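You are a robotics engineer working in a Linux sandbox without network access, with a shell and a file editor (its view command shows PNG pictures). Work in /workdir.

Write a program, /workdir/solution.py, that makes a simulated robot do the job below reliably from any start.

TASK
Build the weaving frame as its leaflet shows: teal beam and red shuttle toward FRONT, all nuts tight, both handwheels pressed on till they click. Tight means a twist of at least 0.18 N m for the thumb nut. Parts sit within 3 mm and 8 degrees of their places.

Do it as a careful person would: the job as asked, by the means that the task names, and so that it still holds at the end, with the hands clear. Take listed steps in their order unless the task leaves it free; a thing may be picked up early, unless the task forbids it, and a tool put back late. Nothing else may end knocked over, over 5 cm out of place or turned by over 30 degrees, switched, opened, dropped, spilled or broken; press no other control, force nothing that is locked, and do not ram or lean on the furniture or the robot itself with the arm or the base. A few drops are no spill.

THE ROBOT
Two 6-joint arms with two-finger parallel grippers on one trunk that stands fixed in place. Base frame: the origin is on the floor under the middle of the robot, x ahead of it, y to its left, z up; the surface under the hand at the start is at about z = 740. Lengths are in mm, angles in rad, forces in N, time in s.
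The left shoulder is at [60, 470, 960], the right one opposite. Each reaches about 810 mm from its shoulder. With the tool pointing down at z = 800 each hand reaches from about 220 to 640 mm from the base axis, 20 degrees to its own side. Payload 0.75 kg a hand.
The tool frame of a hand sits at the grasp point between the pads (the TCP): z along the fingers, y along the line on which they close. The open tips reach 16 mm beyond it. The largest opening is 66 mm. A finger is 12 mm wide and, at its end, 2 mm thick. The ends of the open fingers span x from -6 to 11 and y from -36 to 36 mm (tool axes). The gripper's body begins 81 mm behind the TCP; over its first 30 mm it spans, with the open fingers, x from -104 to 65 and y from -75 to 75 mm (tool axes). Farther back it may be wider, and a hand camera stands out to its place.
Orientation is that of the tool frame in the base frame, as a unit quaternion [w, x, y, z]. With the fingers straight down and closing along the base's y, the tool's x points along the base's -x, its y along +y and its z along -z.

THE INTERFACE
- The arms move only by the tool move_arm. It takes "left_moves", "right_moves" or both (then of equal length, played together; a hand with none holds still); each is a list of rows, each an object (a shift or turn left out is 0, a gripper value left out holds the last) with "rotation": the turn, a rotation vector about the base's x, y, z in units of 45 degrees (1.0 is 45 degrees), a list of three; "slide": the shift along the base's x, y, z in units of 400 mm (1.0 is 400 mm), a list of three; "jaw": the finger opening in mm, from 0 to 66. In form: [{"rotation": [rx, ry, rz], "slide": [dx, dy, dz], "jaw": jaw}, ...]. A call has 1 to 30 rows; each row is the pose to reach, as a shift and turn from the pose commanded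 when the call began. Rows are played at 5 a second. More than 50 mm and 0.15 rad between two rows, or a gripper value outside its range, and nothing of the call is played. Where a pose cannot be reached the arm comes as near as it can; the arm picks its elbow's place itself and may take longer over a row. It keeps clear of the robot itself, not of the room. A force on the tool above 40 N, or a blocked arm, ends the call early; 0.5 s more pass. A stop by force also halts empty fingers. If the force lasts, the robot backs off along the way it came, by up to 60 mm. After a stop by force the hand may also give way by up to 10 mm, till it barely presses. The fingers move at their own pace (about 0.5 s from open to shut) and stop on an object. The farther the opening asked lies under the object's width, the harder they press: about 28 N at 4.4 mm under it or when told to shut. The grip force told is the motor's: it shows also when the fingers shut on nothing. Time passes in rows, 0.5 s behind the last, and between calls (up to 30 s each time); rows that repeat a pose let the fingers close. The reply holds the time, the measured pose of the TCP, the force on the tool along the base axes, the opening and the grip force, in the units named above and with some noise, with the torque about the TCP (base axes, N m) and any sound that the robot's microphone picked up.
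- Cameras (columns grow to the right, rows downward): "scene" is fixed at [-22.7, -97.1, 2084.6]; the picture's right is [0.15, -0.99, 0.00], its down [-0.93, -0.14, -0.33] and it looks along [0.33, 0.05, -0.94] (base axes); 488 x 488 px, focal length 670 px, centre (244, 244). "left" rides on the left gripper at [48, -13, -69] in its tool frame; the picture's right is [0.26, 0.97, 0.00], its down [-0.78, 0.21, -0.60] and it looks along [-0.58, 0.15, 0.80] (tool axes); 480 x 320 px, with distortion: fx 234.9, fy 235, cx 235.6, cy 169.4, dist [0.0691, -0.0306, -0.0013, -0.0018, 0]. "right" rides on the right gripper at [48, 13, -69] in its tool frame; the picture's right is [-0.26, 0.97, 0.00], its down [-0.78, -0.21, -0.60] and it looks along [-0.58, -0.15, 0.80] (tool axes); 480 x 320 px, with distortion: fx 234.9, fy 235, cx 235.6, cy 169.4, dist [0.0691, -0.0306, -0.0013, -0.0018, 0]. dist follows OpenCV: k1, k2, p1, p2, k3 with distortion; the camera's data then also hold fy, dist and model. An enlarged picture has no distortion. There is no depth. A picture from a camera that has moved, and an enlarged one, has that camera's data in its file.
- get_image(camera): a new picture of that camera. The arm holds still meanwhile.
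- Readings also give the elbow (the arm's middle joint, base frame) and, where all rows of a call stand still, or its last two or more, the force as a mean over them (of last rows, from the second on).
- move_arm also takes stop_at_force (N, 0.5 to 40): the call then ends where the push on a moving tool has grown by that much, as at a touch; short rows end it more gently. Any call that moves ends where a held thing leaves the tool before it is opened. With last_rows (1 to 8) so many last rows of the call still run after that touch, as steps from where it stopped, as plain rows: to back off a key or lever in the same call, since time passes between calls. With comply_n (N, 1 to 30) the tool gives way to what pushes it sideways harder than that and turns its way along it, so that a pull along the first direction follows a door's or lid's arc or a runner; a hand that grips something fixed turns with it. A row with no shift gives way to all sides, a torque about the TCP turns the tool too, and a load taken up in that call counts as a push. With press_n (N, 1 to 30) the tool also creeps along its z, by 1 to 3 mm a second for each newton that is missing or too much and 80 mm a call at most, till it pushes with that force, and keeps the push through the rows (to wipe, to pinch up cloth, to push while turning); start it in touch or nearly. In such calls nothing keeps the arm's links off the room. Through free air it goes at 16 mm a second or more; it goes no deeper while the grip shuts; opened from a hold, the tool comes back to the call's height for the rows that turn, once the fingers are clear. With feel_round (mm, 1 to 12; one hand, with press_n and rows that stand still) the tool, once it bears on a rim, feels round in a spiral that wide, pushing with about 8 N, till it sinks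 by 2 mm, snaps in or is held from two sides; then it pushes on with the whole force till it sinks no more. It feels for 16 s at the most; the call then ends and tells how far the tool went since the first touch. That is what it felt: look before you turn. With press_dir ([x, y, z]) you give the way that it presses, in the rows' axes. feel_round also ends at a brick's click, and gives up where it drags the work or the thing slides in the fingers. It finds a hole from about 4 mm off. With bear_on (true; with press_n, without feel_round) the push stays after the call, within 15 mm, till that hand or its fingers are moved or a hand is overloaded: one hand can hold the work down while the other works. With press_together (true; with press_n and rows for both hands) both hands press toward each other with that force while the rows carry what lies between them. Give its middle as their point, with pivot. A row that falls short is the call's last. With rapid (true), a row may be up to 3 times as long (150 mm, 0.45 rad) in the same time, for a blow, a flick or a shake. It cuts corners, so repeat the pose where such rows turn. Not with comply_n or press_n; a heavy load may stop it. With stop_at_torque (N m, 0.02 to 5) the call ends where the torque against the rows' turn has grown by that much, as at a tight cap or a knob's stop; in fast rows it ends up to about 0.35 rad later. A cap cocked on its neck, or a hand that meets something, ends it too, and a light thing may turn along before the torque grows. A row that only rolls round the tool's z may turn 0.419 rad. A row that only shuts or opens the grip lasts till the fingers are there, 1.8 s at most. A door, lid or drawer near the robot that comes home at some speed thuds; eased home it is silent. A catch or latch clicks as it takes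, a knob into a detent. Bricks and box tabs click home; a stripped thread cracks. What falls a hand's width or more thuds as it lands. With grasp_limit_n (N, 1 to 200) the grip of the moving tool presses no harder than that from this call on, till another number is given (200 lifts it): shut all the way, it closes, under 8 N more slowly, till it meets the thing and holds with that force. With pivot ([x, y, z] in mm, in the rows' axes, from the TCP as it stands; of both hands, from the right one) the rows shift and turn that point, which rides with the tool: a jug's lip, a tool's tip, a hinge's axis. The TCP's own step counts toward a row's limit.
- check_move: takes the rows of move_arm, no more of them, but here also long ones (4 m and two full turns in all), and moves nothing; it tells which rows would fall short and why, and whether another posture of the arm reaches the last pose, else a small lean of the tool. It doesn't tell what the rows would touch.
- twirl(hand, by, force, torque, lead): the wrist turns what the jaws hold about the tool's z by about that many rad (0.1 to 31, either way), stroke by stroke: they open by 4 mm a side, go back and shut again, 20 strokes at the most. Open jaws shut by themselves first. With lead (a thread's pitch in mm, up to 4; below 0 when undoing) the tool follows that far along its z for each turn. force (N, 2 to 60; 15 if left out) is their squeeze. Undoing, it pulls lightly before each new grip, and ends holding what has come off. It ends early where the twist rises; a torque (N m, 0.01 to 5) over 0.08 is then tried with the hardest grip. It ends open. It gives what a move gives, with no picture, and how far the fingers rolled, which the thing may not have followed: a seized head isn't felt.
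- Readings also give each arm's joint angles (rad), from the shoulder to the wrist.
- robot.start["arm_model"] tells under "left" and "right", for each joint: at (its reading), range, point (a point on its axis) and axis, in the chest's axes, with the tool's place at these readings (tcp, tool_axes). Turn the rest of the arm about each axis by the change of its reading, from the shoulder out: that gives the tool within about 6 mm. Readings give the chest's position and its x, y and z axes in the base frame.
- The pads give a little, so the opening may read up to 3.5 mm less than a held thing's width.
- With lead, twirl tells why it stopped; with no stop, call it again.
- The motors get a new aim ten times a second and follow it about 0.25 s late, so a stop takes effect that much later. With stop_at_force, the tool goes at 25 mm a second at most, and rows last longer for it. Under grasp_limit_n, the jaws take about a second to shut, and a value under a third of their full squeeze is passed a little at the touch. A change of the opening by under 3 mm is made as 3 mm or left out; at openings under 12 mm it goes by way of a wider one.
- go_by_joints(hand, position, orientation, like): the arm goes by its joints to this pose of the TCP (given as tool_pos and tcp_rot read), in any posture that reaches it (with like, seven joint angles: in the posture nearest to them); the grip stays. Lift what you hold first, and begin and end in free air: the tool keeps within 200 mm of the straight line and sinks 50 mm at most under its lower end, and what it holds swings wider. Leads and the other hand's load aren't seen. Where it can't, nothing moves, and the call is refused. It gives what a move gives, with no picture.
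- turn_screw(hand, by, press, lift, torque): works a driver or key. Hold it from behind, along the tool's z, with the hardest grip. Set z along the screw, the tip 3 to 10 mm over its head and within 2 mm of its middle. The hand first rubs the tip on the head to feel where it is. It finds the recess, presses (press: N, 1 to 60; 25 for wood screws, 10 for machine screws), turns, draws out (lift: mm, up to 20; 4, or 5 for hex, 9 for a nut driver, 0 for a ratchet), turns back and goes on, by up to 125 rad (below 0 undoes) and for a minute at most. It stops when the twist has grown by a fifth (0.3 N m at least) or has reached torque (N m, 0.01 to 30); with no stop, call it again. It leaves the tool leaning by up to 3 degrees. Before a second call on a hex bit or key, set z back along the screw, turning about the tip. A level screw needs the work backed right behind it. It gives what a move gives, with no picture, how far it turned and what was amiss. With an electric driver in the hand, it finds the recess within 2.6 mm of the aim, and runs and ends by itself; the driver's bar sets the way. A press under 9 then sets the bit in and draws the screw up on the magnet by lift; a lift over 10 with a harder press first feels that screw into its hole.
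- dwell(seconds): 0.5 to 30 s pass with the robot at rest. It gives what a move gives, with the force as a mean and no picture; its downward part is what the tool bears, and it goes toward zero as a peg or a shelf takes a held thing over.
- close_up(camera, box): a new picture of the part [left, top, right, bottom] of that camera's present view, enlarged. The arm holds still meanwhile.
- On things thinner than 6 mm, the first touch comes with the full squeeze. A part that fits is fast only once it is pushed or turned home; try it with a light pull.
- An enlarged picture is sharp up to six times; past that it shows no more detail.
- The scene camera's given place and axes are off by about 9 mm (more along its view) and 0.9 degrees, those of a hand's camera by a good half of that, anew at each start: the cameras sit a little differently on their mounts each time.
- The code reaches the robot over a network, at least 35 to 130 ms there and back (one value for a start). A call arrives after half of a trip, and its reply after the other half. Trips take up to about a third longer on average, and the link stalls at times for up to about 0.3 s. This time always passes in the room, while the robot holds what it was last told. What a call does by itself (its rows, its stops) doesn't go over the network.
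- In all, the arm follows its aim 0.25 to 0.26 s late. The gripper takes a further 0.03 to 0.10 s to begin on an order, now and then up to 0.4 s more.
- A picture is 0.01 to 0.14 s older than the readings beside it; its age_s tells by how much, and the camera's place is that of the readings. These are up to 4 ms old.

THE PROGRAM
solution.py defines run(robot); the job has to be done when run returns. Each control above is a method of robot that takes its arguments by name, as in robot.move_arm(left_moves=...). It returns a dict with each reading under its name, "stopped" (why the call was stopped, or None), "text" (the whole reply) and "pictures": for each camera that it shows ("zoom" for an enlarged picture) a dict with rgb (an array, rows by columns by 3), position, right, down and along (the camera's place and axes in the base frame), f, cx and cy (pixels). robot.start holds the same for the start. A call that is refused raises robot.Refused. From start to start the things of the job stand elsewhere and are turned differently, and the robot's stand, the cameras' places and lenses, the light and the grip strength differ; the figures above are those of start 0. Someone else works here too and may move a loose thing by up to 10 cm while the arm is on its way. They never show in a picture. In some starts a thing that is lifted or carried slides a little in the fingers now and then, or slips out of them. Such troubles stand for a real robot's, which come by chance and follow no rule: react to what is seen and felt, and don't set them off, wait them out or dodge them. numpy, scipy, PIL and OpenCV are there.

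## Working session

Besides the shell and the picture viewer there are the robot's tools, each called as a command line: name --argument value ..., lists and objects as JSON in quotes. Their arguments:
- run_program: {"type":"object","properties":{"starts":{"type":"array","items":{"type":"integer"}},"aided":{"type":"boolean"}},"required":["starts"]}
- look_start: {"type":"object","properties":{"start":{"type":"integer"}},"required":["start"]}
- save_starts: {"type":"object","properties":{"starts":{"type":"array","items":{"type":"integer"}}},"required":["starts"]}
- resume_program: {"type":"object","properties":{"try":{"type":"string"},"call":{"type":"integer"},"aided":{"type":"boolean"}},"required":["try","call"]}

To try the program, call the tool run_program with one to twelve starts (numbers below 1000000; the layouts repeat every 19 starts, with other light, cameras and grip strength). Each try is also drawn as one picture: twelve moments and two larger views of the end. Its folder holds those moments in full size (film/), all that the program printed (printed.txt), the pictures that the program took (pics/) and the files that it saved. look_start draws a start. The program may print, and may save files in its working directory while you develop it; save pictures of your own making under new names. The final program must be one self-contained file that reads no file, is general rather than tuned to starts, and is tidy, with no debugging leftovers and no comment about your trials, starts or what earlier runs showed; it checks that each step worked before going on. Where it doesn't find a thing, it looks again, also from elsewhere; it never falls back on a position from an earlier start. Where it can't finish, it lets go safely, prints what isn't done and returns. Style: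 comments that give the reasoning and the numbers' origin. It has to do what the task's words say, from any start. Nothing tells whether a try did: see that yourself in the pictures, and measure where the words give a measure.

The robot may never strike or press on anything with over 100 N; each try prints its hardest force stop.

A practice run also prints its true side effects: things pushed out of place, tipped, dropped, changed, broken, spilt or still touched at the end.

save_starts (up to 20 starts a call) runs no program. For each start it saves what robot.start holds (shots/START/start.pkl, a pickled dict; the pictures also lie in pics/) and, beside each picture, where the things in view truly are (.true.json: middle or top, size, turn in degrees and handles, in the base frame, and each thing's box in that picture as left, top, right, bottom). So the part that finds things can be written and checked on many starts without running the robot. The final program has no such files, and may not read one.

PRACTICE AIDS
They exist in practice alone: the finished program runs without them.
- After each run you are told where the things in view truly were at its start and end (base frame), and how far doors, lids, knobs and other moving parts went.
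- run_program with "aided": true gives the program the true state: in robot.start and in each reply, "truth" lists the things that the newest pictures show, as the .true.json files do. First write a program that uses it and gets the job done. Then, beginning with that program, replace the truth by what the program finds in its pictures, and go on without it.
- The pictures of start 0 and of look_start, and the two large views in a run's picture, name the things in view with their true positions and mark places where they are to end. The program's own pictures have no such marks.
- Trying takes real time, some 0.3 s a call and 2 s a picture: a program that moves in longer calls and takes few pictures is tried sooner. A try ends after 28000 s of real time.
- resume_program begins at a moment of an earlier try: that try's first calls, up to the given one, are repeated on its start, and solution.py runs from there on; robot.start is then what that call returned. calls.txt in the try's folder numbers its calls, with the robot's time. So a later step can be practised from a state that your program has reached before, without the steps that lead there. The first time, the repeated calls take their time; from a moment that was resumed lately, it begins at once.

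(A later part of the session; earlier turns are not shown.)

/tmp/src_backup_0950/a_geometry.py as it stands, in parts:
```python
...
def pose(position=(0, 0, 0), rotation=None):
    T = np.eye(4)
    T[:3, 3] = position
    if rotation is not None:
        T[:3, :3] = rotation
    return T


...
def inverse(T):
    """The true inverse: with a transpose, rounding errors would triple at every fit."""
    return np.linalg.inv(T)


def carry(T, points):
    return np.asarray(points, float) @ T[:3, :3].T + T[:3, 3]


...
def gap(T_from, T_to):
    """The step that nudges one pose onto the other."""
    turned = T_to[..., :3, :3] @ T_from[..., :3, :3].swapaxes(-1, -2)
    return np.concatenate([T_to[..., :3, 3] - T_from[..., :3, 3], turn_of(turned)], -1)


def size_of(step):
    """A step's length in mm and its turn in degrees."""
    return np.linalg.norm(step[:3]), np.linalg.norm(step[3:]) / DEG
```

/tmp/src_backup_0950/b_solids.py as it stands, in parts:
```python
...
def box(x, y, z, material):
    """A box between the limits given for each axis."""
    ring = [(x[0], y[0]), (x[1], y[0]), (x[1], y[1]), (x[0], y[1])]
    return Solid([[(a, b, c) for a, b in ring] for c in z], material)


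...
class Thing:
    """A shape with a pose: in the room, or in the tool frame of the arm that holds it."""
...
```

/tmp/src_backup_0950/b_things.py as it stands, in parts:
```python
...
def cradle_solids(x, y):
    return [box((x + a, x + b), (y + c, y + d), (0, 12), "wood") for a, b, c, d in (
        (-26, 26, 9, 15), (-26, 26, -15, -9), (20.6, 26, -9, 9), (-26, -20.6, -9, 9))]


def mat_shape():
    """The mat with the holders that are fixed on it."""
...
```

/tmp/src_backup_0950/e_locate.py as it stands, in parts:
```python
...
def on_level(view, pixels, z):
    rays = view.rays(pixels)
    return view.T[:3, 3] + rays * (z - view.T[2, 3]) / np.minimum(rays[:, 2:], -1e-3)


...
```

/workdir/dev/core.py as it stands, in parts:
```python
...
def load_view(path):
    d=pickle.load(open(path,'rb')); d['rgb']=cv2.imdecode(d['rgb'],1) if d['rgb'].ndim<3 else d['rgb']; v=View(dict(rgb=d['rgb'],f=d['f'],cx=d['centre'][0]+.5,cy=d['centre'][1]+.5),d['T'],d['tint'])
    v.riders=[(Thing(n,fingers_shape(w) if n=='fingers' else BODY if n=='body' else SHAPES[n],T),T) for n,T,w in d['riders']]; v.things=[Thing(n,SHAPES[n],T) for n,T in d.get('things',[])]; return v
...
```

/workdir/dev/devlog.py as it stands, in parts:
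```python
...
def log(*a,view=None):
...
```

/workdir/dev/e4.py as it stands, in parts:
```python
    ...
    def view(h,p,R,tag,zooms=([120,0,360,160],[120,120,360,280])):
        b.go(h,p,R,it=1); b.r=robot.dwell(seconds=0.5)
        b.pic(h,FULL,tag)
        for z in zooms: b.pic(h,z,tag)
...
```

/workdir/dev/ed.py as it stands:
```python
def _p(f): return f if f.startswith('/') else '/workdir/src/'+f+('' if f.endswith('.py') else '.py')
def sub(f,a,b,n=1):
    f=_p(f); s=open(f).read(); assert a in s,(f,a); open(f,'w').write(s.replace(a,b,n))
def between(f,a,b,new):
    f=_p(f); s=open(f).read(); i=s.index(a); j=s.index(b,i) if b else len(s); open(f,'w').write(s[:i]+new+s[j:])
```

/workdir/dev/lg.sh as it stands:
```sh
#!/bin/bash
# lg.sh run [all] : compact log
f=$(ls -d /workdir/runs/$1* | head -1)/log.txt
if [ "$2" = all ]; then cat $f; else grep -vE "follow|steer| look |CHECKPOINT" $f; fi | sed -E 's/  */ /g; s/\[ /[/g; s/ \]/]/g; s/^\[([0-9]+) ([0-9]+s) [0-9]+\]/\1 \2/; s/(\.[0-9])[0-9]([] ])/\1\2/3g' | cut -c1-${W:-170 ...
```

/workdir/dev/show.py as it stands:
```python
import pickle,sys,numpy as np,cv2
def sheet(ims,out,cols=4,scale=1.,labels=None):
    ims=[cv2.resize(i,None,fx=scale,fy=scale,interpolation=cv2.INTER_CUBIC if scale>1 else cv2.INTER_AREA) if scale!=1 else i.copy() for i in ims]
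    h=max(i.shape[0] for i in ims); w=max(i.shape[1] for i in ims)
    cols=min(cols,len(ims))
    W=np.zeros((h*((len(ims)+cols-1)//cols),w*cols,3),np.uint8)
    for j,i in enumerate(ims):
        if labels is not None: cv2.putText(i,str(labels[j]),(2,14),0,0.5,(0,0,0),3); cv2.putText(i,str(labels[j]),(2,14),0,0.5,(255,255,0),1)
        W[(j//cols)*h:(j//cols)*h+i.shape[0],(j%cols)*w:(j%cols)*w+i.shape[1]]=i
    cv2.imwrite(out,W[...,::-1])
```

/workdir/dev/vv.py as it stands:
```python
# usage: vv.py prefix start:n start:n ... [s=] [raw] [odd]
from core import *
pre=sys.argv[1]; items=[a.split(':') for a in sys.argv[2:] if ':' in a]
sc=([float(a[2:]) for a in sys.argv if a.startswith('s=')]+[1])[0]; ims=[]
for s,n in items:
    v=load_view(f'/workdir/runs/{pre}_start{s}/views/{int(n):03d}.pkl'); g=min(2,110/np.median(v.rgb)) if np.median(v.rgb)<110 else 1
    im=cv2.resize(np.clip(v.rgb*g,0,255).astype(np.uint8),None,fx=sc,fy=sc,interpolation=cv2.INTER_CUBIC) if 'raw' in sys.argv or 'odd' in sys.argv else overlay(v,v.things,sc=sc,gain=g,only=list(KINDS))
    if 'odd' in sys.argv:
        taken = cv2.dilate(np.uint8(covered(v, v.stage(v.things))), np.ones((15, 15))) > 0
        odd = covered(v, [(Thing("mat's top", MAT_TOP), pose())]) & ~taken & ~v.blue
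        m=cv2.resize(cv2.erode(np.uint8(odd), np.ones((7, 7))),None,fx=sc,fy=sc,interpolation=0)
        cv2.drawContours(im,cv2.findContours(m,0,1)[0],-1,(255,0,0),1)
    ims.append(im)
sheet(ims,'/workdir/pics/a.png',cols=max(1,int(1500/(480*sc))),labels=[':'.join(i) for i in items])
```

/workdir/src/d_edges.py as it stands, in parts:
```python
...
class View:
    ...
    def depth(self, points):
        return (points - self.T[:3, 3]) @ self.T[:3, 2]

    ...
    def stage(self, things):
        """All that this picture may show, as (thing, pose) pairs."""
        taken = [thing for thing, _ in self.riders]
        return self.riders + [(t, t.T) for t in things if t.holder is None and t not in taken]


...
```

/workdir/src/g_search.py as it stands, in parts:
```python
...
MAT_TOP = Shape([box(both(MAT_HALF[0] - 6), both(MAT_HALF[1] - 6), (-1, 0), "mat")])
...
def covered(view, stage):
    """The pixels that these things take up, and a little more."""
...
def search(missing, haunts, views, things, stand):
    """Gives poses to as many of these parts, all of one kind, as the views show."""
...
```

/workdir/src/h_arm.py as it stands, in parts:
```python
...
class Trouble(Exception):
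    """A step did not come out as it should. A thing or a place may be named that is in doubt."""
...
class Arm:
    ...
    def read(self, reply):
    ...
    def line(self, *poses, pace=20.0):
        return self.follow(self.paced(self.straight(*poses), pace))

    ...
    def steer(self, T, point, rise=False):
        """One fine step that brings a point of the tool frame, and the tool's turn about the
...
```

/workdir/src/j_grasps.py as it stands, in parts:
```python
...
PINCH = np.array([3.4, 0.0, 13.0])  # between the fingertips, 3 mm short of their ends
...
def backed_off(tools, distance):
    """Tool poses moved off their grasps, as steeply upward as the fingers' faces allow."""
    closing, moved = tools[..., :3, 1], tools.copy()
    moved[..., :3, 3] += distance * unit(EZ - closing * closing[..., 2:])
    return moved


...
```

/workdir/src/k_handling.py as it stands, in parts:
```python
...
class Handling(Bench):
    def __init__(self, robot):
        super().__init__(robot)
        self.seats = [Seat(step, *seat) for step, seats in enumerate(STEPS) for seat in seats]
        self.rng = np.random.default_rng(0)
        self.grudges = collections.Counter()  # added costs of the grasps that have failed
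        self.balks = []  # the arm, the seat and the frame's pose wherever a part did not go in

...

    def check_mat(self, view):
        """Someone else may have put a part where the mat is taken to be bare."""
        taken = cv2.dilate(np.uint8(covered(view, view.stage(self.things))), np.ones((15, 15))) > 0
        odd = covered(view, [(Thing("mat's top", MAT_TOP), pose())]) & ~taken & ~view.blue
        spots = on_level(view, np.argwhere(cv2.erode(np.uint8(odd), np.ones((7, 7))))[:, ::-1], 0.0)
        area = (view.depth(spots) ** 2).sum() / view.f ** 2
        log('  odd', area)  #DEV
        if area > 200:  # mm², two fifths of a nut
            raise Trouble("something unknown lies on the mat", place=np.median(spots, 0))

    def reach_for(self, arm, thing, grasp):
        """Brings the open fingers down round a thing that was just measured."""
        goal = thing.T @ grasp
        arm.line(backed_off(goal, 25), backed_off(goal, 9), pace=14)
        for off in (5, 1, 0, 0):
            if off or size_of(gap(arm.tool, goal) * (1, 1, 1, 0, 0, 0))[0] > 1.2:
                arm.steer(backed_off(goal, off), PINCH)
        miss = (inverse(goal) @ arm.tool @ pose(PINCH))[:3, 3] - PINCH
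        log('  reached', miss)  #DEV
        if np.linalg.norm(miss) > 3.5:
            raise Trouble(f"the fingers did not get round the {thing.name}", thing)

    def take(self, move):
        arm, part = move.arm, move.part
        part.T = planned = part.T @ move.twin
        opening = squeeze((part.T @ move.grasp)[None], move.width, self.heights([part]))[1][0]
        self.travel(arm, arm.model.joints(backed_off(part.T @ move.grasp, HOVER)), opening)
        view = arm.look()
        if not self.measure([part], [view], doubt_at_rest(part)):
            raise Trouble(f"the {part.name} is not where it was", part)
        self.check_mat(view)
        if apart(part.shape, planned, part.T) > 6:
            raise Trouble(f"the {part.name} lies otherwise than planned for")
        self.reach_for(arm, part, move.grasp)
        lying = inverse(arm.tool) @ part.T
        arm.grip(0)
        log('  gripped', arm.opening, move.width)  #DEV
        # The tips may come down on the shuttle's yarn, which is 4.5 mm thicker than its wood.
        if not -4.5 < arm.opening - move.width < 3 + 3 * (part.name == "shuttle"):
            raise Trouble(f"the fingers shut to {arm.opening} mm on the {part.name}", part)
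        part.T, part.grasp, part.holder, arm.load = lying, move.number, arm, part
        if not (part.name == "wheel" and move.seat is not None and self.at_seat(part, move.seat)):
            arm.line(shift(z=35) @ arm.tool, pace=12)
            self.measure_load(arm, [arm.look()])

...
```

```bash
cd /workdir; for s in 38 39 40 41 42 43 45 47 48 51 53 56; do grep -B9 "TROUBLE the fingers did not get" runs/049_start$s/log.txt | sed -E "s/  */ /g; s/^/$s: /; s/\[ /[/g" | cut -c1-170; done | grep -v CHECKP | head -50
```

```text
38: [347 467s 586] #68 look left True [0.2 -0. -0.3 -0.1 0.2 -0.5] 1
38: [347 467s 586] measure cap 1 tries 0 0.98 [-0.33 -0.22 -0.16 17.74 5.33 6.64]
38: [347 467s 586] odd 0.0
38: [348 468s 587] follow left 5 [-0.68 -1.13 0.98 -1.38 2.2 0.69] [0.71 -0.8 1.99]
38: [348 468s 587] steer [-0.71 -1.15 -3.03 -1.38 2.2 0.69] [4.26 -9.45 -1. -2.96 -2.4 6. ] [0.71 -0.8 1.99]
38: [349 469s 587] steer [-0.33 -1.28 -4.26 -2.19 0.79 0.83] [4.15 -8.99 -3.17 1.79 -0.9 5.43] [1.41 -0.6 1.69]
38: [350 470s 588] steer [1.64 0.32 0.95 -1.68 -6.83 1.97] [1.55 -13.72 -3.38 3.12 -2.78 4.25] [-4.59 1.81 0.93]
38: [351 471s 588] steer [2.36 1.16 4.17 -0.66 -12.12 0.84] [0.8 -22.47 3.11 -2.58 -9.88 5.12] [-1.89 1. 1.11]
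38: [352 472s 589] reached [0.21 -0.94 4.34]
38: [352 472s 589] TROUBLE the fingers did not get round the cap
38: --
38: [376 508s 617] #71 look left True [0.1 -0.4 -0.2 -0.6 0.8 -1.1] 2
38: [376 508s 617] measure cap 1 tries 0 0.93 [0.09 -0.38 -0.24 11.53 -32.77 24.96]
38: [376 508s 617] odd 0.0
38: [377 510s 618] follow left 5 [-0.15 0.43 -0.4 3.57 -2.65 -3.19] [0.81 0.4 1.6 ]
38: [377 510s 618] steer [-0.05 0.49 -4.41 3.57 -2.65 -3.19] [4.09 -7.32 -1.64 7.19 -2.4 -6. ] [0.81 0.4 1.6 ]
38: [378 511s 619] steer [0.19 0.91 -5.16 4.15 -3.6 -3.55] [3.49 -7.17 -1.51 4.5 -3.36 -8.12] [0.51 -0.5 1.1 ]
38: [379 512s 619] steer [0.68 -0.09 -2.05 -1.84 0.88 -1.85] [2.93 -3.66 -7.98 5.68 2.73 -7.8 ] [0.61 0.9 0.7 ]
38: [380 512s 620] steer [1.55 -0.31 1.31 -3.12 -1.18 3.15] [3.02 -6.68 -8.15 7.79 -0.19 -6.32] [0.21 -1.1 1.4 ]
38: [381 513s 620] reached [1.74 -2.02 2.73]
38: [381 513s 620] TROUBLE the fingers did not get round the cap
38: --
38: [432 577s 699] #80 look left True [-0. -0.1 -0.2 -0.5 -0.3 -0.8] 1
38: [432 577s 699] measure cap 1 tries 0 0.86 [0.48 -0.18 0.02 6.9 -36.51 19.58]
38: [432 577s 699] odd 0.0
38: [433 578s 699] follow left 5 [-0.51 1.82 0.62 0.13 -3.61 2.04] [2.21 -0.21 1.79]
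38: [433 578s 699] steer [-0.42 1.83 -3.38 0.13 -3.61 2.04] [4.04 -7.96 -1. -3.84 -2.4 6. ] [2.21 -0.21 1.79]
38: [434 579s 700] steer [-0.65 0.15 -4.6 -7.51 1.19 -0.78] [3.83 -5.67 -5.97 0.18 5.55 1.64] [1.2 -0. 0.39]
38: [435 580s 701] steer [-0.4 0.06 -2.51 -7.02 2.39 -1.23] [3.91 -2.55 -9.85 0.49 10.14 0.08] [1.31 -0.4 1.79]
38: [436 581s 701] steer [3.41 -1.26 3.12 -15.42 -20.62 -2.62] [3.75 -13.63 -2.53 0.77 -9.1 -0.5 ] [-5.68 2.72 1.24]
38: [437 582s 701] reached [-1.1 0.55 3.88]
38: [437 582s 701] TROUBLE the fingers did not get round the cap
39: [274 360s 509] #52 look right True [0.1 -0.4 -0.2 3. 0.9 0.4] 1
39: [274 360s 509] measure cream beam 1 tries 0 0.94 [-0.23 -0.08 0.09 -7.74 0.03 0.61]
39: [274 360s 509] odd 0.0
39: [275 362s 510] follow right 5 [-1.1 0.25 -0.75 1.55 -2.99 -3.79] [-4.63 -1.49 1.8 ]
39: [275 362s 510] steer [-0.35 0.26 -4.68 1.55 -2.99 -3.79] [-3.03 -7.94 -18. -6.03 -2.4 6. ] [-4.63 -1.49 1.8 ]
39: [276 363s 510] steer [0.07 0.54 -6.1 -0.51 -0.14 3.75] [-2.16 -5.6 -18.35 -4.91 -2.09 1.1 ] [-3.74 -1.71 0.6 ]
39: [277 364s 511] steer [-1.59 -0.95 -4.35 -7.12 8.42 2.78] [-2.33 -1.8 -17.96 -4.91 3.91 -2.87] [0.18 -0.7 1.3 ]
39: [278 364s 511] steer [-1.97 -0.61 -1.46 -5.25 10.28 -2.45] [-2.26 0.27 -20.66 -1.34 13.17 -4.3 ] [0.29 -0.31 0.9 ]
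39: [279 365s 512] reached [0.65 2.84 2.31]
39: [279 365s 512] TROUBLE the fingers did not get round the cream beam
41: [927 1350s 2568] #154 look right True [0.5 0.1 0.7 1.6 2. 1.1] 4
41: [927 1350s 2568] measure base 12 tries 0 0.88 [0.02 0.8 -0.12 -0.06 0.53 0.19]
41: [927 1350s 2568] odd 0.0
41: [928 1352s 2569] follow right 5 [0.53 -1.14 -2.8 -5.71 -5.52 1.18] [1.62 1.37 2.21]
41: [928 1352s 2569] steer [0.6 -1.22 -6.8 -5.71 -5.52 1.18] [-3.84 -8.15 -1. -1.14 -2.4 6. ] [1.62 1.37 2.21]
41: [929 1353s 2569] steer [0.54 -0.66 -5.62 -6.68 -2.85 3.98] [-3.6 -2.59 -11.49 -3.28 8.53 1.36] [0.7 0.19 1.5 ]
41: [930 1354s 2570] steer [1.62 2.61 3.61 11. -11.91 5.32] [-3.26 -12.4 -10.74 1.42 0.88 -2.88] [-2.44 -1.96 0.99]
41: [931 1354s 2570] steer [0.28 0.8 3.5 2.42 -5.16 4. ] [-3.3 -12.01 -11.37 2.51 2.12 -6. ] [-1.92 -1.37 -0.31]
```

```bash
cd /workdir; cat > /tmp/s.py <<'E'
import glob,re,numpy as np,collections
np.set_printoptions(suppress=True,precision=2)
R=[];F=collections.defaultdict(list);P=[]
for f in glob.glob('runs/049_*/log.txt'):
    L=open(f).read().splitlines()
    for i,l in enumerate(L):
        if 'reached' in l and '>>' not in l:
            R.append([float(x) for x in re.findall(r'reached \[(.*?)\]',l)[0].split()])
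            for j in range(i-1,i-7,-1):
                m=re.search(r'follow \w+ (\d+) \[(.*?)\]',L[j])
                if m: P.append([float(x) for x in m[2].split()][:3]); break
        m=re.search(r'follow \w+ (\d+) \[(.*?)\] \[(.*?)\]',l)
        if m and np.linalg.norm([float(x) for x in m[3].split()])<9: F[min(int(m[1]),7)].append([float(x) for x in m[2].split()][:3])
R=np.array(R);print('reached',len(R),R.mean(0),R.std(0),np.percentile(abs(R),[50,90,99],axis=0))
P=np.array(P);print('pre',len(P),P.mean(0),P.std(0),np.percentile(abs(P),[50,90,99],axis=0))
for k in sorted(F):
    a=np.array(F[k]); print(k,len(a),np.median(a,0),np.percentile(abs(a),[50,90],axis=0).ravel())
E
python /tmp/s.py
```

```text
reached 252 [-0.   -0.01  0.48] [0.79 0.75 1.16] [[0.43 0.43 0.56]
 [1.17 1.17 2.13]
 [2.2  2.29 4.15]]
pre 252 [-0.09  0.05  0.1 ] [1.24 1.18 1.47] [[0.82 0.74 0.78]
 [2.04 1.88 2.25]
 [3.39 3.18 3.49]]
1 181 [ 0.09  0.08 -0.13] [0.88 0.78 0.92 2.77 2.83 2.89]
2 18 [-0.21  0.14 -1.15] [0.49 0.69 1.54 1.4  1.41 4.12]
3 26 [-0.86  0.47  0.47] [ 1.33  0.81  0.96  5.7   8.94 12.35]
4 136 [-0.07 -0.01  0.27] [0.84 0.79 1.15 2.35 2.34 3.67]
5 637 [0.   0.04 0.14] [0.82 0.78 0.98 2.24 1.96 2.88]
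6 272 [-0.26 -0.12  0.  ] [0.85 0.82 1.31 2.38 2.39 3.69]
7 1308 [ 0.12 -0.04  0.11] [0.94 0.84 1.12 2.47 2.31 3.25]
```

```bash
cd /workdir/dev; cat > /tmp/x.py <<'E'
from ed import *
between('k_handling','    def check_mat(self, view):','    def take(self, move):','''    def check_mat(self, view):
        """Someone else may have put a part where the mat is taken to be bare."""
        taken = cv2.dilate(np.uint8(covered(view, view.stage(self.things))), np.ones((15, 15))) > 0
        red, _, blue = cv2.split(cv2.GaussianBlur(view.rgb, (0, 0), 1.2))
        # In deep shade the mat is no longer blue, but it does not turn warm.
        odd = covered(view, [(Thing("mat's top", MAT_TOP), pose())]) & ~taken & (red > 1.05 * blue + 8)
        spots = on_level(view, np.argwhere(cv2.erode(np.uint8(odd), np.ones((7, 7))))[:, ::-1], 0.0)
        for place in self.looked_into:
            spots = spots[np.linalg.norm(spots - place, axis=1) > 30]
        area = (view.depth(spots) ** 2).sum() / view.f ** 2
        log('  odd', area)  #DEV
        if area > 200:  # mm², two fifths of a nut
            self.looked_into.append(spots[np.linalg.norm(spots - np.median(spots, 0), axis=1).argmin()])
            raise Trouble("something unknown lies on the mat", place=self.looked_into[-1])

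    def reach_for(self, arm, thing, grasp):
        """Brings the open fingers down round a thing that was just measured. The shoulder
        sticks and then slips, now and then too far; then the hand comes in anew."""
        goal = thing.T @ grasp
        for within in (2.5, 3.0, 4.0):
            arm.line(backed_off(goal, 25), backed_off(goal, 9), pace=14)
            for off in (5, 1.3, 0.3, 0.3):
                if off > 1 or size_of(gap(arm.tool @ pose(PINCH), goal @ pose(PINCH)))[0] > 1.3:
                    arm.steer(backed_off(goal, off), PINCH)
            miss = carry(inverse(goal) @ arm.tool, PINCH) - PINCH
            log('  reached', miss)  #DEV
            if np.linalg.norm(miss) < within:
                return
        raise Trouble(f"the fingers did not get round the {thing.name}", thing)

''')
sub('k_handling','''        self.balks = []  #''','''        self.looked_into = []  # places on the mat that have seemed odd
        self.balks = []  #''')
E
PYTHONPATH=. python /tmp/x.py; cat > t73.py <<'E'
from core import *
import re
def area(v,new):
    taken = cv2.dilate(np.uint8(covered(v, v.stage(v.things))), np.ones((15, 15))) > 0
    red, _, blue = cv2.split(cv2.GaussianBlur(v.rgb, (0, 0), 1.2))
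    odd = covered(v, [(Thing("mat's top", MAT_TOP), pose())]) & ~taken & ((red > 1.05 * blue + 8) if new else ~v.blue)
    spots = on_level(v, np.argwhere(cv2.erode(np.uint8(odd), np.ones((7, 7))))[:, ::-1], 0.0)
    return (v.depth(spots) ** 2).sum() / v.f ** 2
for f in sorted(glob.glob('/workdir/runs/049_*/log.txt')):
    n=None;o=[]
    for l in open(f):
        m=re.search(r'#(\d+) look',l)
        if m:n=int(m[1])
        m=re.search(r'  odd ([\d.]+)',l)
        if m and float(m[1])>40:
            v=load_view(f[:-7]+f'views/{n:03d}.pkl'); o.append((n,round(float(m[1])),round(area(v,1))))
    print(f[-10:-8],o)
E
python t73.py;  python vv.py 049 40:191 41:17 41:180 47:17 47:38 53:18 odd
```

```text
38 [(45, 54, 0), (184, 176, 0)]
39 [(194, 54, 54)]
40 [(17, 52, 0), (51, 105, 0), (170, 135, 0), (191, 348, 0), (195, 50, 0)]
41 [(17, 355, 0), (20, 439, 0), (23, 506, 0), (26, 512, 0), (29, 385, 0), (32, 329, 0), (180, 219, 124), (183, 48, 0)]
42 []
43 [(17, 197, 0)]
45 [(201, 180, 0)]
47 [(17, 339, 0), (21, 66, 0), (38, 218, 0), (42, 231, 0), (70, 107, 0)]
48 []
51 [(36, 104, 0), (43, 146, 0)]
53 [(18, 312, 0), (22, 152, 0), (194, 108, 0)]
56 []
```

View /workdir/pics/a.png

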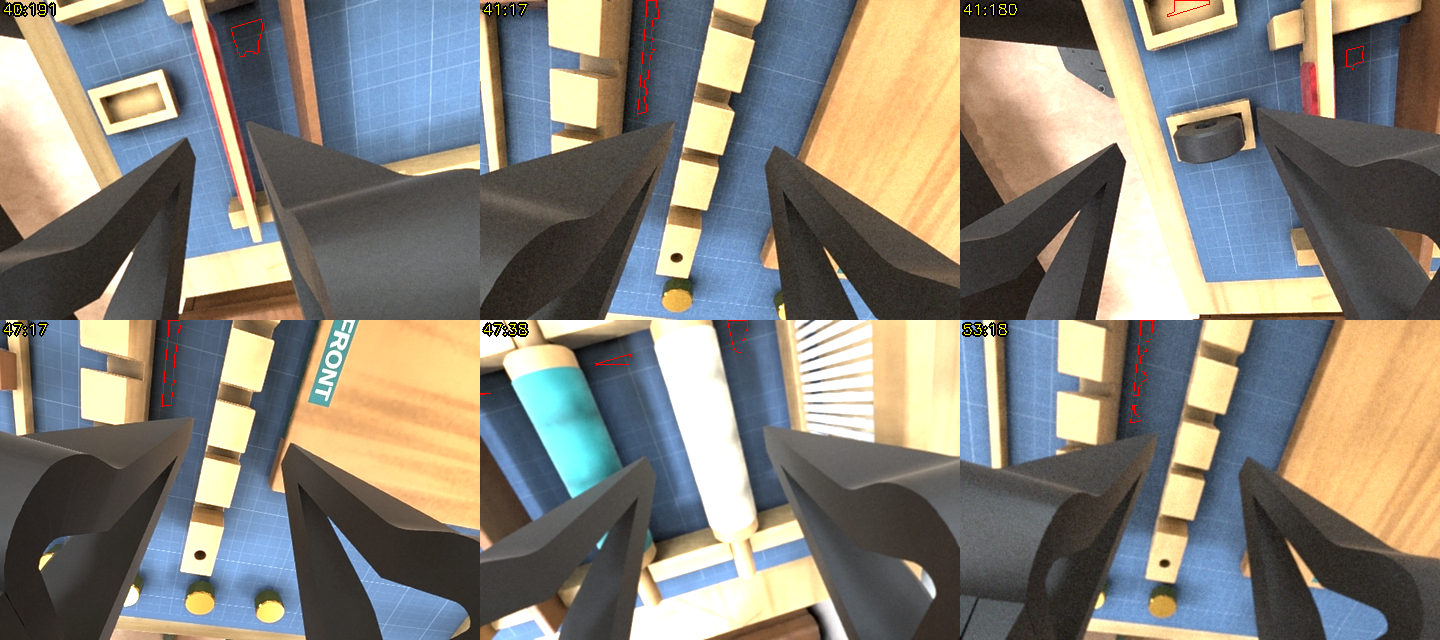

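```bash
cd /workdir/dev; cat > /tmp/x.py <<'E'
from ed import *
between('b_things','def cradle_solids(x, y):','def mat_shape():','''def cradle_solids(x, y):
    return [box((x + a, x + b), (y + c, y + d), (0, top), "wood") for a, b, c, d, top in (
        (-26, 26, 9, 15, 12), (-26, 26, -15, -9, 12), (20.6, 26, -9, 9, 12), (-26, -20.6, -9, 9, 12),
        (-20.6, 20.6, -9, 9, 3))]


''')
E
PYTHONPATH=. python /tmp/x.py; cat ../src/m_dragging.py; W=150 ./lg.sh 049_start42 | head -60
```

```text
# ======================================================================================
# Sliding the frame. Some seats lie beyond either arm, the far nuts nearly always, so a
# hand takes the frame by a side and draws it over the mat. Here places on the mat are
# complex numbers, and a pose is a place and a heading of length one.
# ======================================================================================

HANDLES = [-98.0, -46.5, -15.5, 15.5, 46.5, 98.0]  # places along a side
GYRATION = 125.0  # the lever of the base's friction against turning
GRIP_LEVER = 40.0  # the grip holds 0.6 N m and the frame drags with 9 N; two thirds are used
STRIDE, STRIDES = 10.0, 14
LEAD = 25.0  # the arm is soft: its aim has to be so far ahead before the frame follows
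WRIST_REACH = 585.0  # from the shoulder, with the elbow still well bent
FOOTPRINT = np.array([115 + 86j, -115 + 86j, -115 - 97j, 115 - 97j])  # the wheels included
# What a seat that comes within reach is worth, and what it costs to get there.
SEAT_WORTH, DRAG_COST, BLOCKER_COST = 3.5, 2.0, 2.5


def planar(points):
    return points[..., 0] + 1j * points[..., 1]


def spatial(places):
    return np.stack([places.real, places.imag, 0 * places.real], -1)


def drag_path(handle, way, share):
    """The base's poses, from its own frame, as a handle draws it with its middle going one
    way and the grip bearing that share of its torque: friction's limit is an ellipsoid."""
    rate = 0.0
    for _ in range(4):
        torque = share * GRIP_LEVER * np.hypot(1, GYRATION * rate)
        rate = ((handle.conjugate() * way).imag + torque) / GYRATION ** 2 + 1e-9
    headings = np.exp(1j * rate * STRIDE * np.arange(STRIDES + 1) / abs(way + 1j * rate * handle))
    return way * (headings - 1) / (1j * rate), headings


class Stand:
    """A pose of the frame, the drags that lead to it and the loose parts that are in their way."""

    def __init__(self, place, heading, legs, blockers):
        self.place, self.heading, self.legs, self.blockers = place, heading, legs, blockers
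        self.T = flat(place.real, place.imag, 0, np.angle(heading))
        self.score = self.serves = None


class DragPlanner:
    def __init__(self, bench, stuck):
        """stuck: the loose parts that cannot be cleared away."""
        self.bench, self.to_base = bench, inverse(bench.base.T)
        self.shoulders = np.array([arm.shoulder for arm in bench.arms])
        self.bare = bench.heights(bench.parts)
        self.framed = bench.heights(bench.loose)
        lying = [part for part in bench.loose if part.holder is None and part not in bench.aboard]
        self.movable = [part for part in lying if part.name in PARKING and part not in stuck]
        fixed = [solid.corners for solid in SHAPES["mat"].solids[1:]]
        fixed += [carry(part.T, part.shape.corners) for part in lying if part not in self.movable]
        movable = [carry(part.T, part.shape.corners) for part in self.movable]
        # Each obstacle is a few points, marked with a bit: the first for all that is fixed.
        self.points, self.bits = [], []
        for bit, outline in [(1, c) for c in fixed] + [(2 << k, c) for k, c in enumerate(movable)]:
            box_corners = cv2.boxPoints(cv2.minAreaRect(outline[:, :2].astype(np.float32)))
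            ring = planar(np.r_[box_corners, box_corners[:1]])
            for a, b in zip(ring, ring[1:]):
                some = np.linspace(a, b, 2 + int(abs(b - a) / (60 if bit == 1 else 25)))[1:]
                self.points += list(some)
                self.bits += [bit] * len(some)
        self.points, self.bits = np.array(self.points), np.array(self.bits + [1] * 3)
        self._list_drags()
        self.seats = [(seat, self._ways_to(seat)) for seat in bench.seats if seat.part is None]

    def wrists(self, tools):
        """For tool poses in the room: the wrists' places on the base, and how far over the
        mat from a shoulder they may be."""
        points = backed_off(tools, HOVER)[:, :3, 3] - HAND * tools[:, :3, 2]
        rise = points[:, 2] - self.shoulders[0, 2]
        return planar(carry(self.to_base, points)), np.sqrt(WRIST_REACH ** 2 - rise ** 2)

    def _list_drags(self):
        self.handles, paths, wrists, reaches, spots = [], [], [], [], []
        for side in (part for part in self.bench.frame if part.name == "side"):
            heights = self.bench.heights(self.bench.loose + [side])
            for x in HANDLES:
                tools = side.T @ np.array([g[0] for g in grasps_at((x, 0, 33), EY, 20, ASLANT)])
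                cost, openings = squeeze(tools, 20, heights)
                wrist, reach = self.wrists(tools)
                reach[np.isinf(cost)] = 0
                for angle, share in itertools.product(range(0, 360, 30), (-1, 0, 1)):
                    self.handles.append((self.to_base @ tools, cost, openings))
                    spots.append(planar(carry(self.to_base @ side.T, (x, 0, 0))))
                    paths.append(drag_path(spots[-1], np.exp(1j * angle * DEG), share))
                    wrists.append(wrist[::2])
                    reaches.append(np.maximum(reach[::2], reach[1::2]))
        self.paths, self.grips, self.reaches = np.array(paths), np.array(wrists), np.array(reaches)
        self.spots = np.array(spots)

    def _ways_to(self, seat):
        """For each arm: the wrist's places, reaches and costs with which it can serve a seat."""
        bench, grasps = self.bench, GRASPS[seat.name]
        stance = bench.base.T @ seat.last_held
        tools = stance @ grasps.twins @ grasps.poses[:, None]
        setting = holds(None, seat.name, [stance], self.framed, seat.grasps)[0]
        setting += 1.5 * (1 + tools[..., 2, 2])
        parts = [part for part in bench.loose if part.name == seat.name]
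        ways = []
        for arm in bench.arms:
            taking = np.full(len(tools), MOVE_COST if seat.name in PARKING else np.inf)
            for part in parts:
                if part.holder is None:
                    taking = np.minimum(taking, holds(arm, seat.name, [part.T], self.bare)[0].min(1))
                elif part.holder is arm:
                    taking[part.grasp] = 0
            cost = (setting + taking[:, None]).ravel()
            order = np.argsort(cost)[:np.isfinite(cost).sum()]
            wrist, reach = self.wrists(tools.reshape(-1, 4, 4)[order])
            _, first = np.unique(np.round(wrist / 20), return_index=True)
            ways.append((wrist[first], reach[first], cost[order][first]))
        return ways

    def judge(self, places, headings):
        """For poses of the frame: the worth of the seats that can be served there, in their
        order, less a little for how far off the next is; and whether any can be served."""
        worth, count = np.zeros((2, len(places)))
        going = np.ones(len(places), bool)
        shoulders = (planar(self.shoulders)[:, None] - places) / headings
        for _, group in itertools.groupby(self.seats, lambda pair: pair[0].step):
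            shorts = []
            for seat, ways in group:
                gain, short = np.zeros(len(places)), np.full(len(places), 400.0)
                for own, other, (wrist, reach, cost) in zip(shoulders, shoulders[::-1], ways):
                    beyond = np.abs(own[:, None] - wrist) - reach
                    if seat.name == "wheel":  # the other hand, leaning, reaches 100 mm farther
                        spot = 15.5 * np.sign(seat.T[0, 3]) + STUD_Y * 1j
                        beyond = np.maximum(beyond, np.abs(other - spot)[:, None] - WRIST_REACH - 70)
                    gains = np.maximum(SEAT_WORTH - cost + beyond.clip(-30) / -60, 0.5) * (beyond < 0)
                    gain = np.maximum(gain, gains.max(1, initial=0))
                    short = np.minimum(short, beyond.min(1, initial=400))
                worth += gain * going
                count += (short < 0) * going
                shorts.append(np.maximum(short, 0))
            worth -= np.sum(shorts, 0) / 50 * going
            going &= np.max(shorts, 0) == 0
        return worth, count > 0

    def clearances(self, places, headings):
        """How far the frame stays from each obstacle point and each bound, at these poses."""
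        points = (self.points - places[..., None]) * headings[..., None].conj()
        points = np.maximum.reduce([points.real - FOOTPRINT[0].real, FOOTPRINT[2].real - points.real,
                                    points.imag - FOOTPRINT[0].imag, FOOTPRINT[2].imag - points.imag])
        corners = (places[..., None] + headings[..., None] * FOOTPRINT).real
        studs = (places[..., None] + headings[..., None] * planar(np.array(CORNERS))).real
        # The arms' plate, the leaflet, and the mat's edges, which the studs must not pass.
        plate = self.bench.arms[0].model.stand()[0, 3] + PLATE_FRONT
        bounds = [corners.min(-1) - plate, LEAFLET - corners.max(-1), MAT_HALF[0] + 12 - np.abs(studs).max(-1)]
        return np.concatenate([points, np.stack(bounds, -1)], -1)

    def follow_on(self, stand):
        """The poses that one more drag leads to: places, headings, blockers, drags, strides."""
        places = stand.place + stand.heading * self.paths[:, 0]
        headings = stand.heading * self.paths[:, 1]
        able = np.zeros(places.shape, bool)
        for arm, shoulder in zip(self.bench.arms, planar(self.shoulders)):
            apart_ = np.abs(((shoulder - places) / headings)[..., None] - self.grips[:, None])
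            within = np.logical_and.accumulate(apart_ < self.reaches[:, None], 1).any(2)
            able |= within & (arm.load is None)
        # With the tool upright, the plate keeps a hand's aim some 235 mm ahead of the robot.
        hands = places + headings * self.spots[:, None]
        aims = spatial(hands + LEAD / STRIDE * np.diff(hands, prepend=hands[:, :1]))
        able &= carry(inverse(self.bench.arms[0].model.stand()), aims)[..., 0] > 235
        # The frame keeps 12 mm from everything, or at least comes no nearer than it is.
        least = np.minimum(self.clearances(np.array(stand.place), np.array(stand.heading)) - 0.5, 12)
        bits = np.ones(places.shape, int)
        bits[able] = np.bitwise_or.reduce(self.bits * (self.clearances(places[able], headings[able]) < least), -1)
        bits[:, 0] = stand.blockers
        bits = np.bitwise_or.accumulate(bits, 1)
        drags, strides = np.nonzero((bits & 1 == 0) & (np.arange(STRIDES + 1) > 2))
        return places[drags, strides], headings[drags, strides], bits[drags, strides], drags, strides

    def stands(self, width, depth=5):
        """Poses worth going to, best first, from a beam search over drags."""
        base = self.bench.base.T
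        front = [Stand(planar(base[:3, 3]), np.exp(1j * yaw_of(base)), [], 0)]
        worth, serves = self.judge(np.array([front[0].place]), np.array([front[0].heading]))
        front[0].score, front[0].serves = worth[0], serves[0]
        found = list(front)
        for level in range(1, depth + 1) if len(self.paths) else ():
            ends = [self.follow_on(stand) for stand in front]
            if not ends:
                break
            parents = np.repeat(np.arange(len(front)), [len(end[0]) for end in ends])
            places, headings, bits, drags, strides = (np.concatenate(c) for c in zip(*ends))
            cost = DRAG_COST * level + 0.02 * strides + BLOCKER_COST * sum(
                bits >> k & 1 for k in range(1, len(self.movable) + 1))
            order = thinned(places, headings, cost, 8.0)
            worth, serves = self.judge(places[order], headings[order])
            score, before, front = worth - cost[order], front, []
            picks = thinned(places[order], headings[order], -score, 25.0)[:width]
            for k, value, good in zip(order[picks], score[picks], serves[picks]):
                parent = before[parents[k]]
                front.append(Stand(places[k], headings[k],
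                                   parent.legs + [(parent, drags[k], strides[k])], bits[k]))
                front[-1].score, front[-1].serves = value, good
            found += front
        return sorted((stand for stand in found if stand.serves), key=lambda stand: -stand.score)

    def track(self, leg):
        """The base's poses along a drag."""
        stand, drag, strides = leg
        return stand.T @ np.array([flat(p.real, p.imag, 0, np.angle(h))
                                   for p, h in self.paths[drag].T[:strides + 1]])

    def grip_for(self, leg, heights):
        """The best arm, grasp (in the base's frame) and opening for a drag, or None."""
        track, (grasps, price, openings) = self.track(leg), self.handles[leg[1]]
        tools = track[:, None] @ grasps
        led = tools[-1:].copy()
        led[..., :3, 3] += LEAD / STRIDE * (tools[-1] - tools[-2])[:, :3, 3]
        tools = np.r_[tools, led].reshape(-1, 4, 4)
        clear = heights.clear(tools, np.r_[BODY_SKIN, finger_points(38)], 6.0)
        clear[-len(grasps):] = True
        choices = []
        for arm in (arm for arm in self.bench.arms if arm.load is None):
            cost = np.where(clear, strain(arm, tools), np.inf).reshape(-1, len(grasps)).max(0) + price
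            rolls = arm.model.joints(tools)[:, 5].reshape(-1, len(grasps))
            cost[np.ptp(rolls, axis=0) > np.pi] = np.inf
            choices += [(cost.min(), arm, grasps[cost.argmin()], openings[cost.argmin()])]
        best = min(choices, key=lambda choice: choice[0])
        return best[1:] if np.isfinite(best[0]) else None


def thinned(places, headings, cost, cell):
    """The cheapest pose in each cell of so many mm, cheapest first."""
    order = np.argsort(cost)
    cells = np.rint(np.c_[places.real, places.imag, 120 * np.angle(headings)][order] / cell)
    return order[np.sort(np.unique(cells @ (1e6, 1e3, 1), return_index=True)[1])]


class Dragging(Fastening):
    def drag(self, arm, grasp, opening, track):
        """Takes the frame by a side and draws it along a track of poses."""
        self.travel(arm, arm.model.joints(backed_off(self.base.T @ grasp, HOVER)), opening)
        view = arm.look()
        if not self.measure_frame(view):
            raise Trouble("the frame is not where it was", self.base)
        self.check_mat(view)
        self.reach_for(arm, self.base, grasp)
        arm.grip(0)
        width = arm.opening
        if abs(width - 19.5) > 3:
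            raise Trouble(f"the fingers shut to {width} mm on the frame", self.base)

        def hand():
            """The fingertips' place and the heading of their closing line."""
            return flat(*carry(arm.tool, PINCH), np.arctan2(arm.tool[1, 1], arm.tool[0, 1]))

        held = inverse(self.base.T) @ hand()
        marks = track @ held
        for _ in range(len(marks) + 12):
            # The aim is led on by whatever is missing to the next mark.
            misses = gap(hand(), marks)
            nearest = np.linalg.norm(misses[:, :2], axis=1).argmin()
            step = misses[min(nearest + 1, len(marks) - 1)] * (1, 1, 0, 0, 0, 1)
            pried = arm.opening > width + 2 or np.linalg.norm(arm.force) > 28
            log('   drag', nearest, step[[0, 1, 5]] * [1, 1, 1e3], arm.force, arm.torque[2], arm.opening)  #DEV
            if pried or np.linalg.norm(step[:2]) < 3:
                break
            step[2] = np.clip(0.4 * arm.force[2] - 0.4, -2, 2)  # neither lift it nor press it down
            tool = inverse(arm.bias) @ nudge(hand(), 0.9 * step) @ inverse(hand()) @ arm.tool
            change = arm.model.joints(tool) - arm.q
            if arm.spare(arm.aim + change) < -0.02 or arm.jog(change, 2)["stopped"]:
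                break
        arm.ease()
        T = hand() @ inverse(held)
        self.put_frame(flat(*T[:2, 3], 0, yaw_of(T)))
        log('  dragged', gap(track[-1], self.base.T)[[0, 1, 5]] * [1, 1, 1e3])  #DEV
        self.let_go(arm, opening)
        self.measure(self.frame, [arm.look()], doubt_of(2, 0.15, 0.04, 2))
        self.find_frame(arm)
        log('  measured', gap(track[-1], self.base.T)[[0, 1, 5]] * [1, 1, 1e3])  #DEV
8 9s mount left [0.21 -0.88 -6.9 -0.1 -7.9 -8.6] 0.98
30 40s mount right [-9.88 -2.57 4.7 3.1 -6.8 2.6] 0.97
44 61s found base 0.91 [35.1 0.1 40.9] [0. -0. 1.] 0
44 61s found side 0.63 [-178.7 10.2 20.8] [0.05 -0.0 1.] 90
44 61s found side 0.61 [-178.5 -63.9 22.] [0.05 0. 1.] 90
44 61s found teal beam 0.74 [27. -251.3 21.9] [-0. 0.01 1.] 0
44 61s found cream beam 0.89 [92.9 -251. 22.1] [0.02 -0. 1.] 0
44 61s found heddle 0.74 [147.9 -244.7 47.] [0.01 0. 1.] 0
44 61s found shuttle 0.67 [-75.1 -244.7 24.5] [0. 0. 1.] 0
44 61s found shed stick 0.7 [-28. -245. 24.4] [-0.01 0. 1.] 0
44 61s found wheel 0.62 [-134.3 -219.7 23.4] [-0. -0.01 1.] -1
44 61s found wheel 0.6 [-133.9 -150. 22.9] [-0. 0. 1.] 0
44 61s found nut 0.82 [-105.9 281.1 8.5] [-0. -0. 1.] 179
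44 61s found nut 0.79 [-125. 84.3 8.6] [-0. 0. 1.] -1
44 61s found nut 0.78 [-125. 146.2 8.4] [0. 0. 1.] -1
44 61s found nut 0.75 [-125. 208.2 8.5] [0. -0. 1.] 0
44 61s found cap 0.97 [-29.3 293.4 9.1] [0.17 0.1 0.9] -177
44 61s found cap 0.95 [-120.2 395.5 1.] [-0.73 0.6 0.0] -133
44 61s found cap 0.91 [162.2 343.5 7.9] [0.16 0.2 0.9] -64
44 61s found cap 0.84 [-4.4 356.4 5.2] [0.01 0.3 0.9] 84
44 61s TROUBLE no way to bring the side to its place
48 79s frame 0.93 [-0.35 0.1 0.7 -2.5 -1.1 0.6]
48 79s measure base 1 tries 0 0.94 [0.29 -0.0 0.1 -0.0 -0.1 0.5]
48 79s TROUBLE no way to bring the side to its place
52 84s frame 0.93 [-0.36 0.0 0.5 1.4 -0.8 -0.8]
52 84s measure base 1 tries 0 0.95 [0.39 0.0 0.1 0.0 -0.1 -0.0]
52 84s TROUBLE no way to bring the side to its place
56 90s frame 0.94 [-0.42 0.0 0.5 -1.3 -0.5 -0.4]
56 90s measure base 1 tries 0 0.94 [0.38 -0.0 0.1 -0.0 -0.1 0.5]
56 90s TROUBLE no way to bring the side to its place
60 95s frame 0.94 [-0.14 -0.0 0.5 -0.0 -2.0 -0.3]
60 95s measure base 1 tries 0 0.95 [0.48 0. 0.1 -0.0 -0.1 0.1]
60 95s TROUBLE no way to bring the side to its place
64 100s frame 0.94 [-0.63 0.0 0.5 -0.1 0.9 -0.2]
64 100s measure base 1 tries 0 0.94 [0.29 -0.0 0.1 0.0 -0.1 -0.0]
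64 100s TROUBLE no way to bring the side to its place
68 105s frame 0.94 [-0.21 -0.0 0.5 0.0 -0.5 0.7]
68 105s measure base 1 tries 0 0.94 [0.39 0.0 0.1 0.0 -0.1 0.0]
68 105s TROUBLE no way to bring the side to its place
72 110s frame 0.95 [-0.43 0.0 0.5 -0.6 -0.9 -0.2]
72 110s measure base 1 tries 0 0.95 [0.41 0.0 0.1 -0.0 -0.1 0.0]
72 110s TROUBLE no way to bring the side to its place
76 115s frame 0.94 [-0.53 -0.0 0.4 0.9 0.8 -0.6]
76 115s measure base 1 tries 0 0.95 [0.3 0.02 0.1 0.0 -0.1 0.0]
76 115s TROUBLE no way to bring the side to its place
80 120s frame 0.94 [-0.13 0.0 0.5 -3.9 -2.2 0.1]
80 120s measure base 1 tries 0 0.94 [0.44 -0.0 0.1 -0.0 -0.1 0.7]
80 120s TROUBLE no way to bring the side to its place
84 125s frame 0.95 [-0.59 0.0 0.5 -3.0 -0.4 -0.2]
84 125s measure base 1 tries 0 0.94 [0.39 -0.0 0.1 -0.0 -0.1 0.6]
84 125s TROUBLE no way to bring the side to its place
88 130s frame 0.94 [-0.47 0.0 0.6 -0.8 0.8 -0.8]
88 130s measure base 1 tries 0 0.94 [0.36 -0.0 0.1 -0.0 -0.1 0.2]
88 130s TROUBLE no way to bring the side to its place
92 134s frame 0.94 [-0.08 -0.0 0.4 1.7 -0.5 -0.4]
92 134s measure base 1 tries 0 0.94 [0.36 0.0 0.1 0.0 -0.1 -0.3]
92 134s TROUBLE no way to bring the side to its place
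96 140s frame 0.95 [-0.57 -0.0 0.5 0.7 -0.0 0.4]
96 140s measure base 1 tries 0 0.94 [0.37 0.0 0.1 0.0 -0.1 -0.2]
96 140s TROUBLE no way to bring the side to its place
```

```bash
cd /workdir/dev; grep -h "found side" ../runs/049_*/log.txt | sed -E 's/  */ /g' | cut -c1-100; python vv.py 049 42:1 42:2 42:3 42:4 42:5 42:7 42:8 42:14 42:15
```

```text
[44 60s 69] found side 1.02 [ 40.1 217.1 22.2] [0. 0.01 1. ] -179
[44 60s 69] found side 0.99 [ 40. 155.4 22.4] [0. 0. 1.] -1
[44 58s 67] found side 1.0 [ 39.9 155.3 22.3] [0. 0. 1.] -1
[44 58s 67] found side 0.9 [ 39.7 217.3 22.5] [0. 0. 1.] -179
[44 56s 67] found side 0.88 [ 39.8 217.3 22.5] [ 0. -0.01 1. ] -179
[44 56s 67] found side 0.58 [ 36.3 155.3 22.6] [-0. -0. 1.] 179
[44 58s 61] found side 0.97 [ 40. 155.3 22.4] [ 0. -0. 1.] 179
[44 58s 61] found side 0.96 [ 40.1 217. 22.2] [0. 0.01 1. ] -179
[44 61s 67] found side 0.63 [-178.7 10.2 20.8] [ 0.05 -0.02 1. ] 90
[44 61s 67] found side 0.61 [-178.5 -63.9 22. ] [0.05 0. 1. ] 90
[44 61s 54] found side 1.0 [ 40. 155.3 22.3] [0. 0. 1.] -1
[44 61s 54] found side 0.93 [ 39.9 217.3 22.3] [ 0. -0.01 1. ] 1
[44 56s 51] found side 0.96 [ 23. 200.4 22.2] [ 0. -0. 1.] 3
[44 56s 51] found side 0.93 [ 39.9 155.3 22.5] [0. 0. 1.] -1
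[44 58s 62] found side 0.92 [ 39.7 155.3 22.6] [ 0. -0. 1.] 179
[44 58s 62] found side 0.91 [ 39.9 217.4 22.4] [ 0. -0.01 1. ] -179
[44 58s 59] found side 0.94 [ 39.6 217.1 22.6] [0. 0.01 1. ] -179
[44 58s 59] found side 1.0 [ 23.9 148.1 22.4] [-0. 0. 1.] -173
[44 63s 65] found side 1.01 [ 17.9 142.3 22.3] [0. 0. 1.] -6
[44 63s 65] found side 0.92 [ 39.9 217.2 22.3] [0. 0. 1.] -179
[46 62s 55] found side 0.9 [ 40. 155.3 22.5] [ 0. -0. 1.] 179
[46 62s 55] found side 0.9 [ 40.2 217.5 22.1] [ 0. -0. 1.] -179
[44 58s 62] found side 0.96 [ 40. 217.4 22.1] [ 0. -0. 1.] -179
[44 58s 62] found side 0.96 [ 39.9 155.2 22.4] [0. 0. 1.] 179
```

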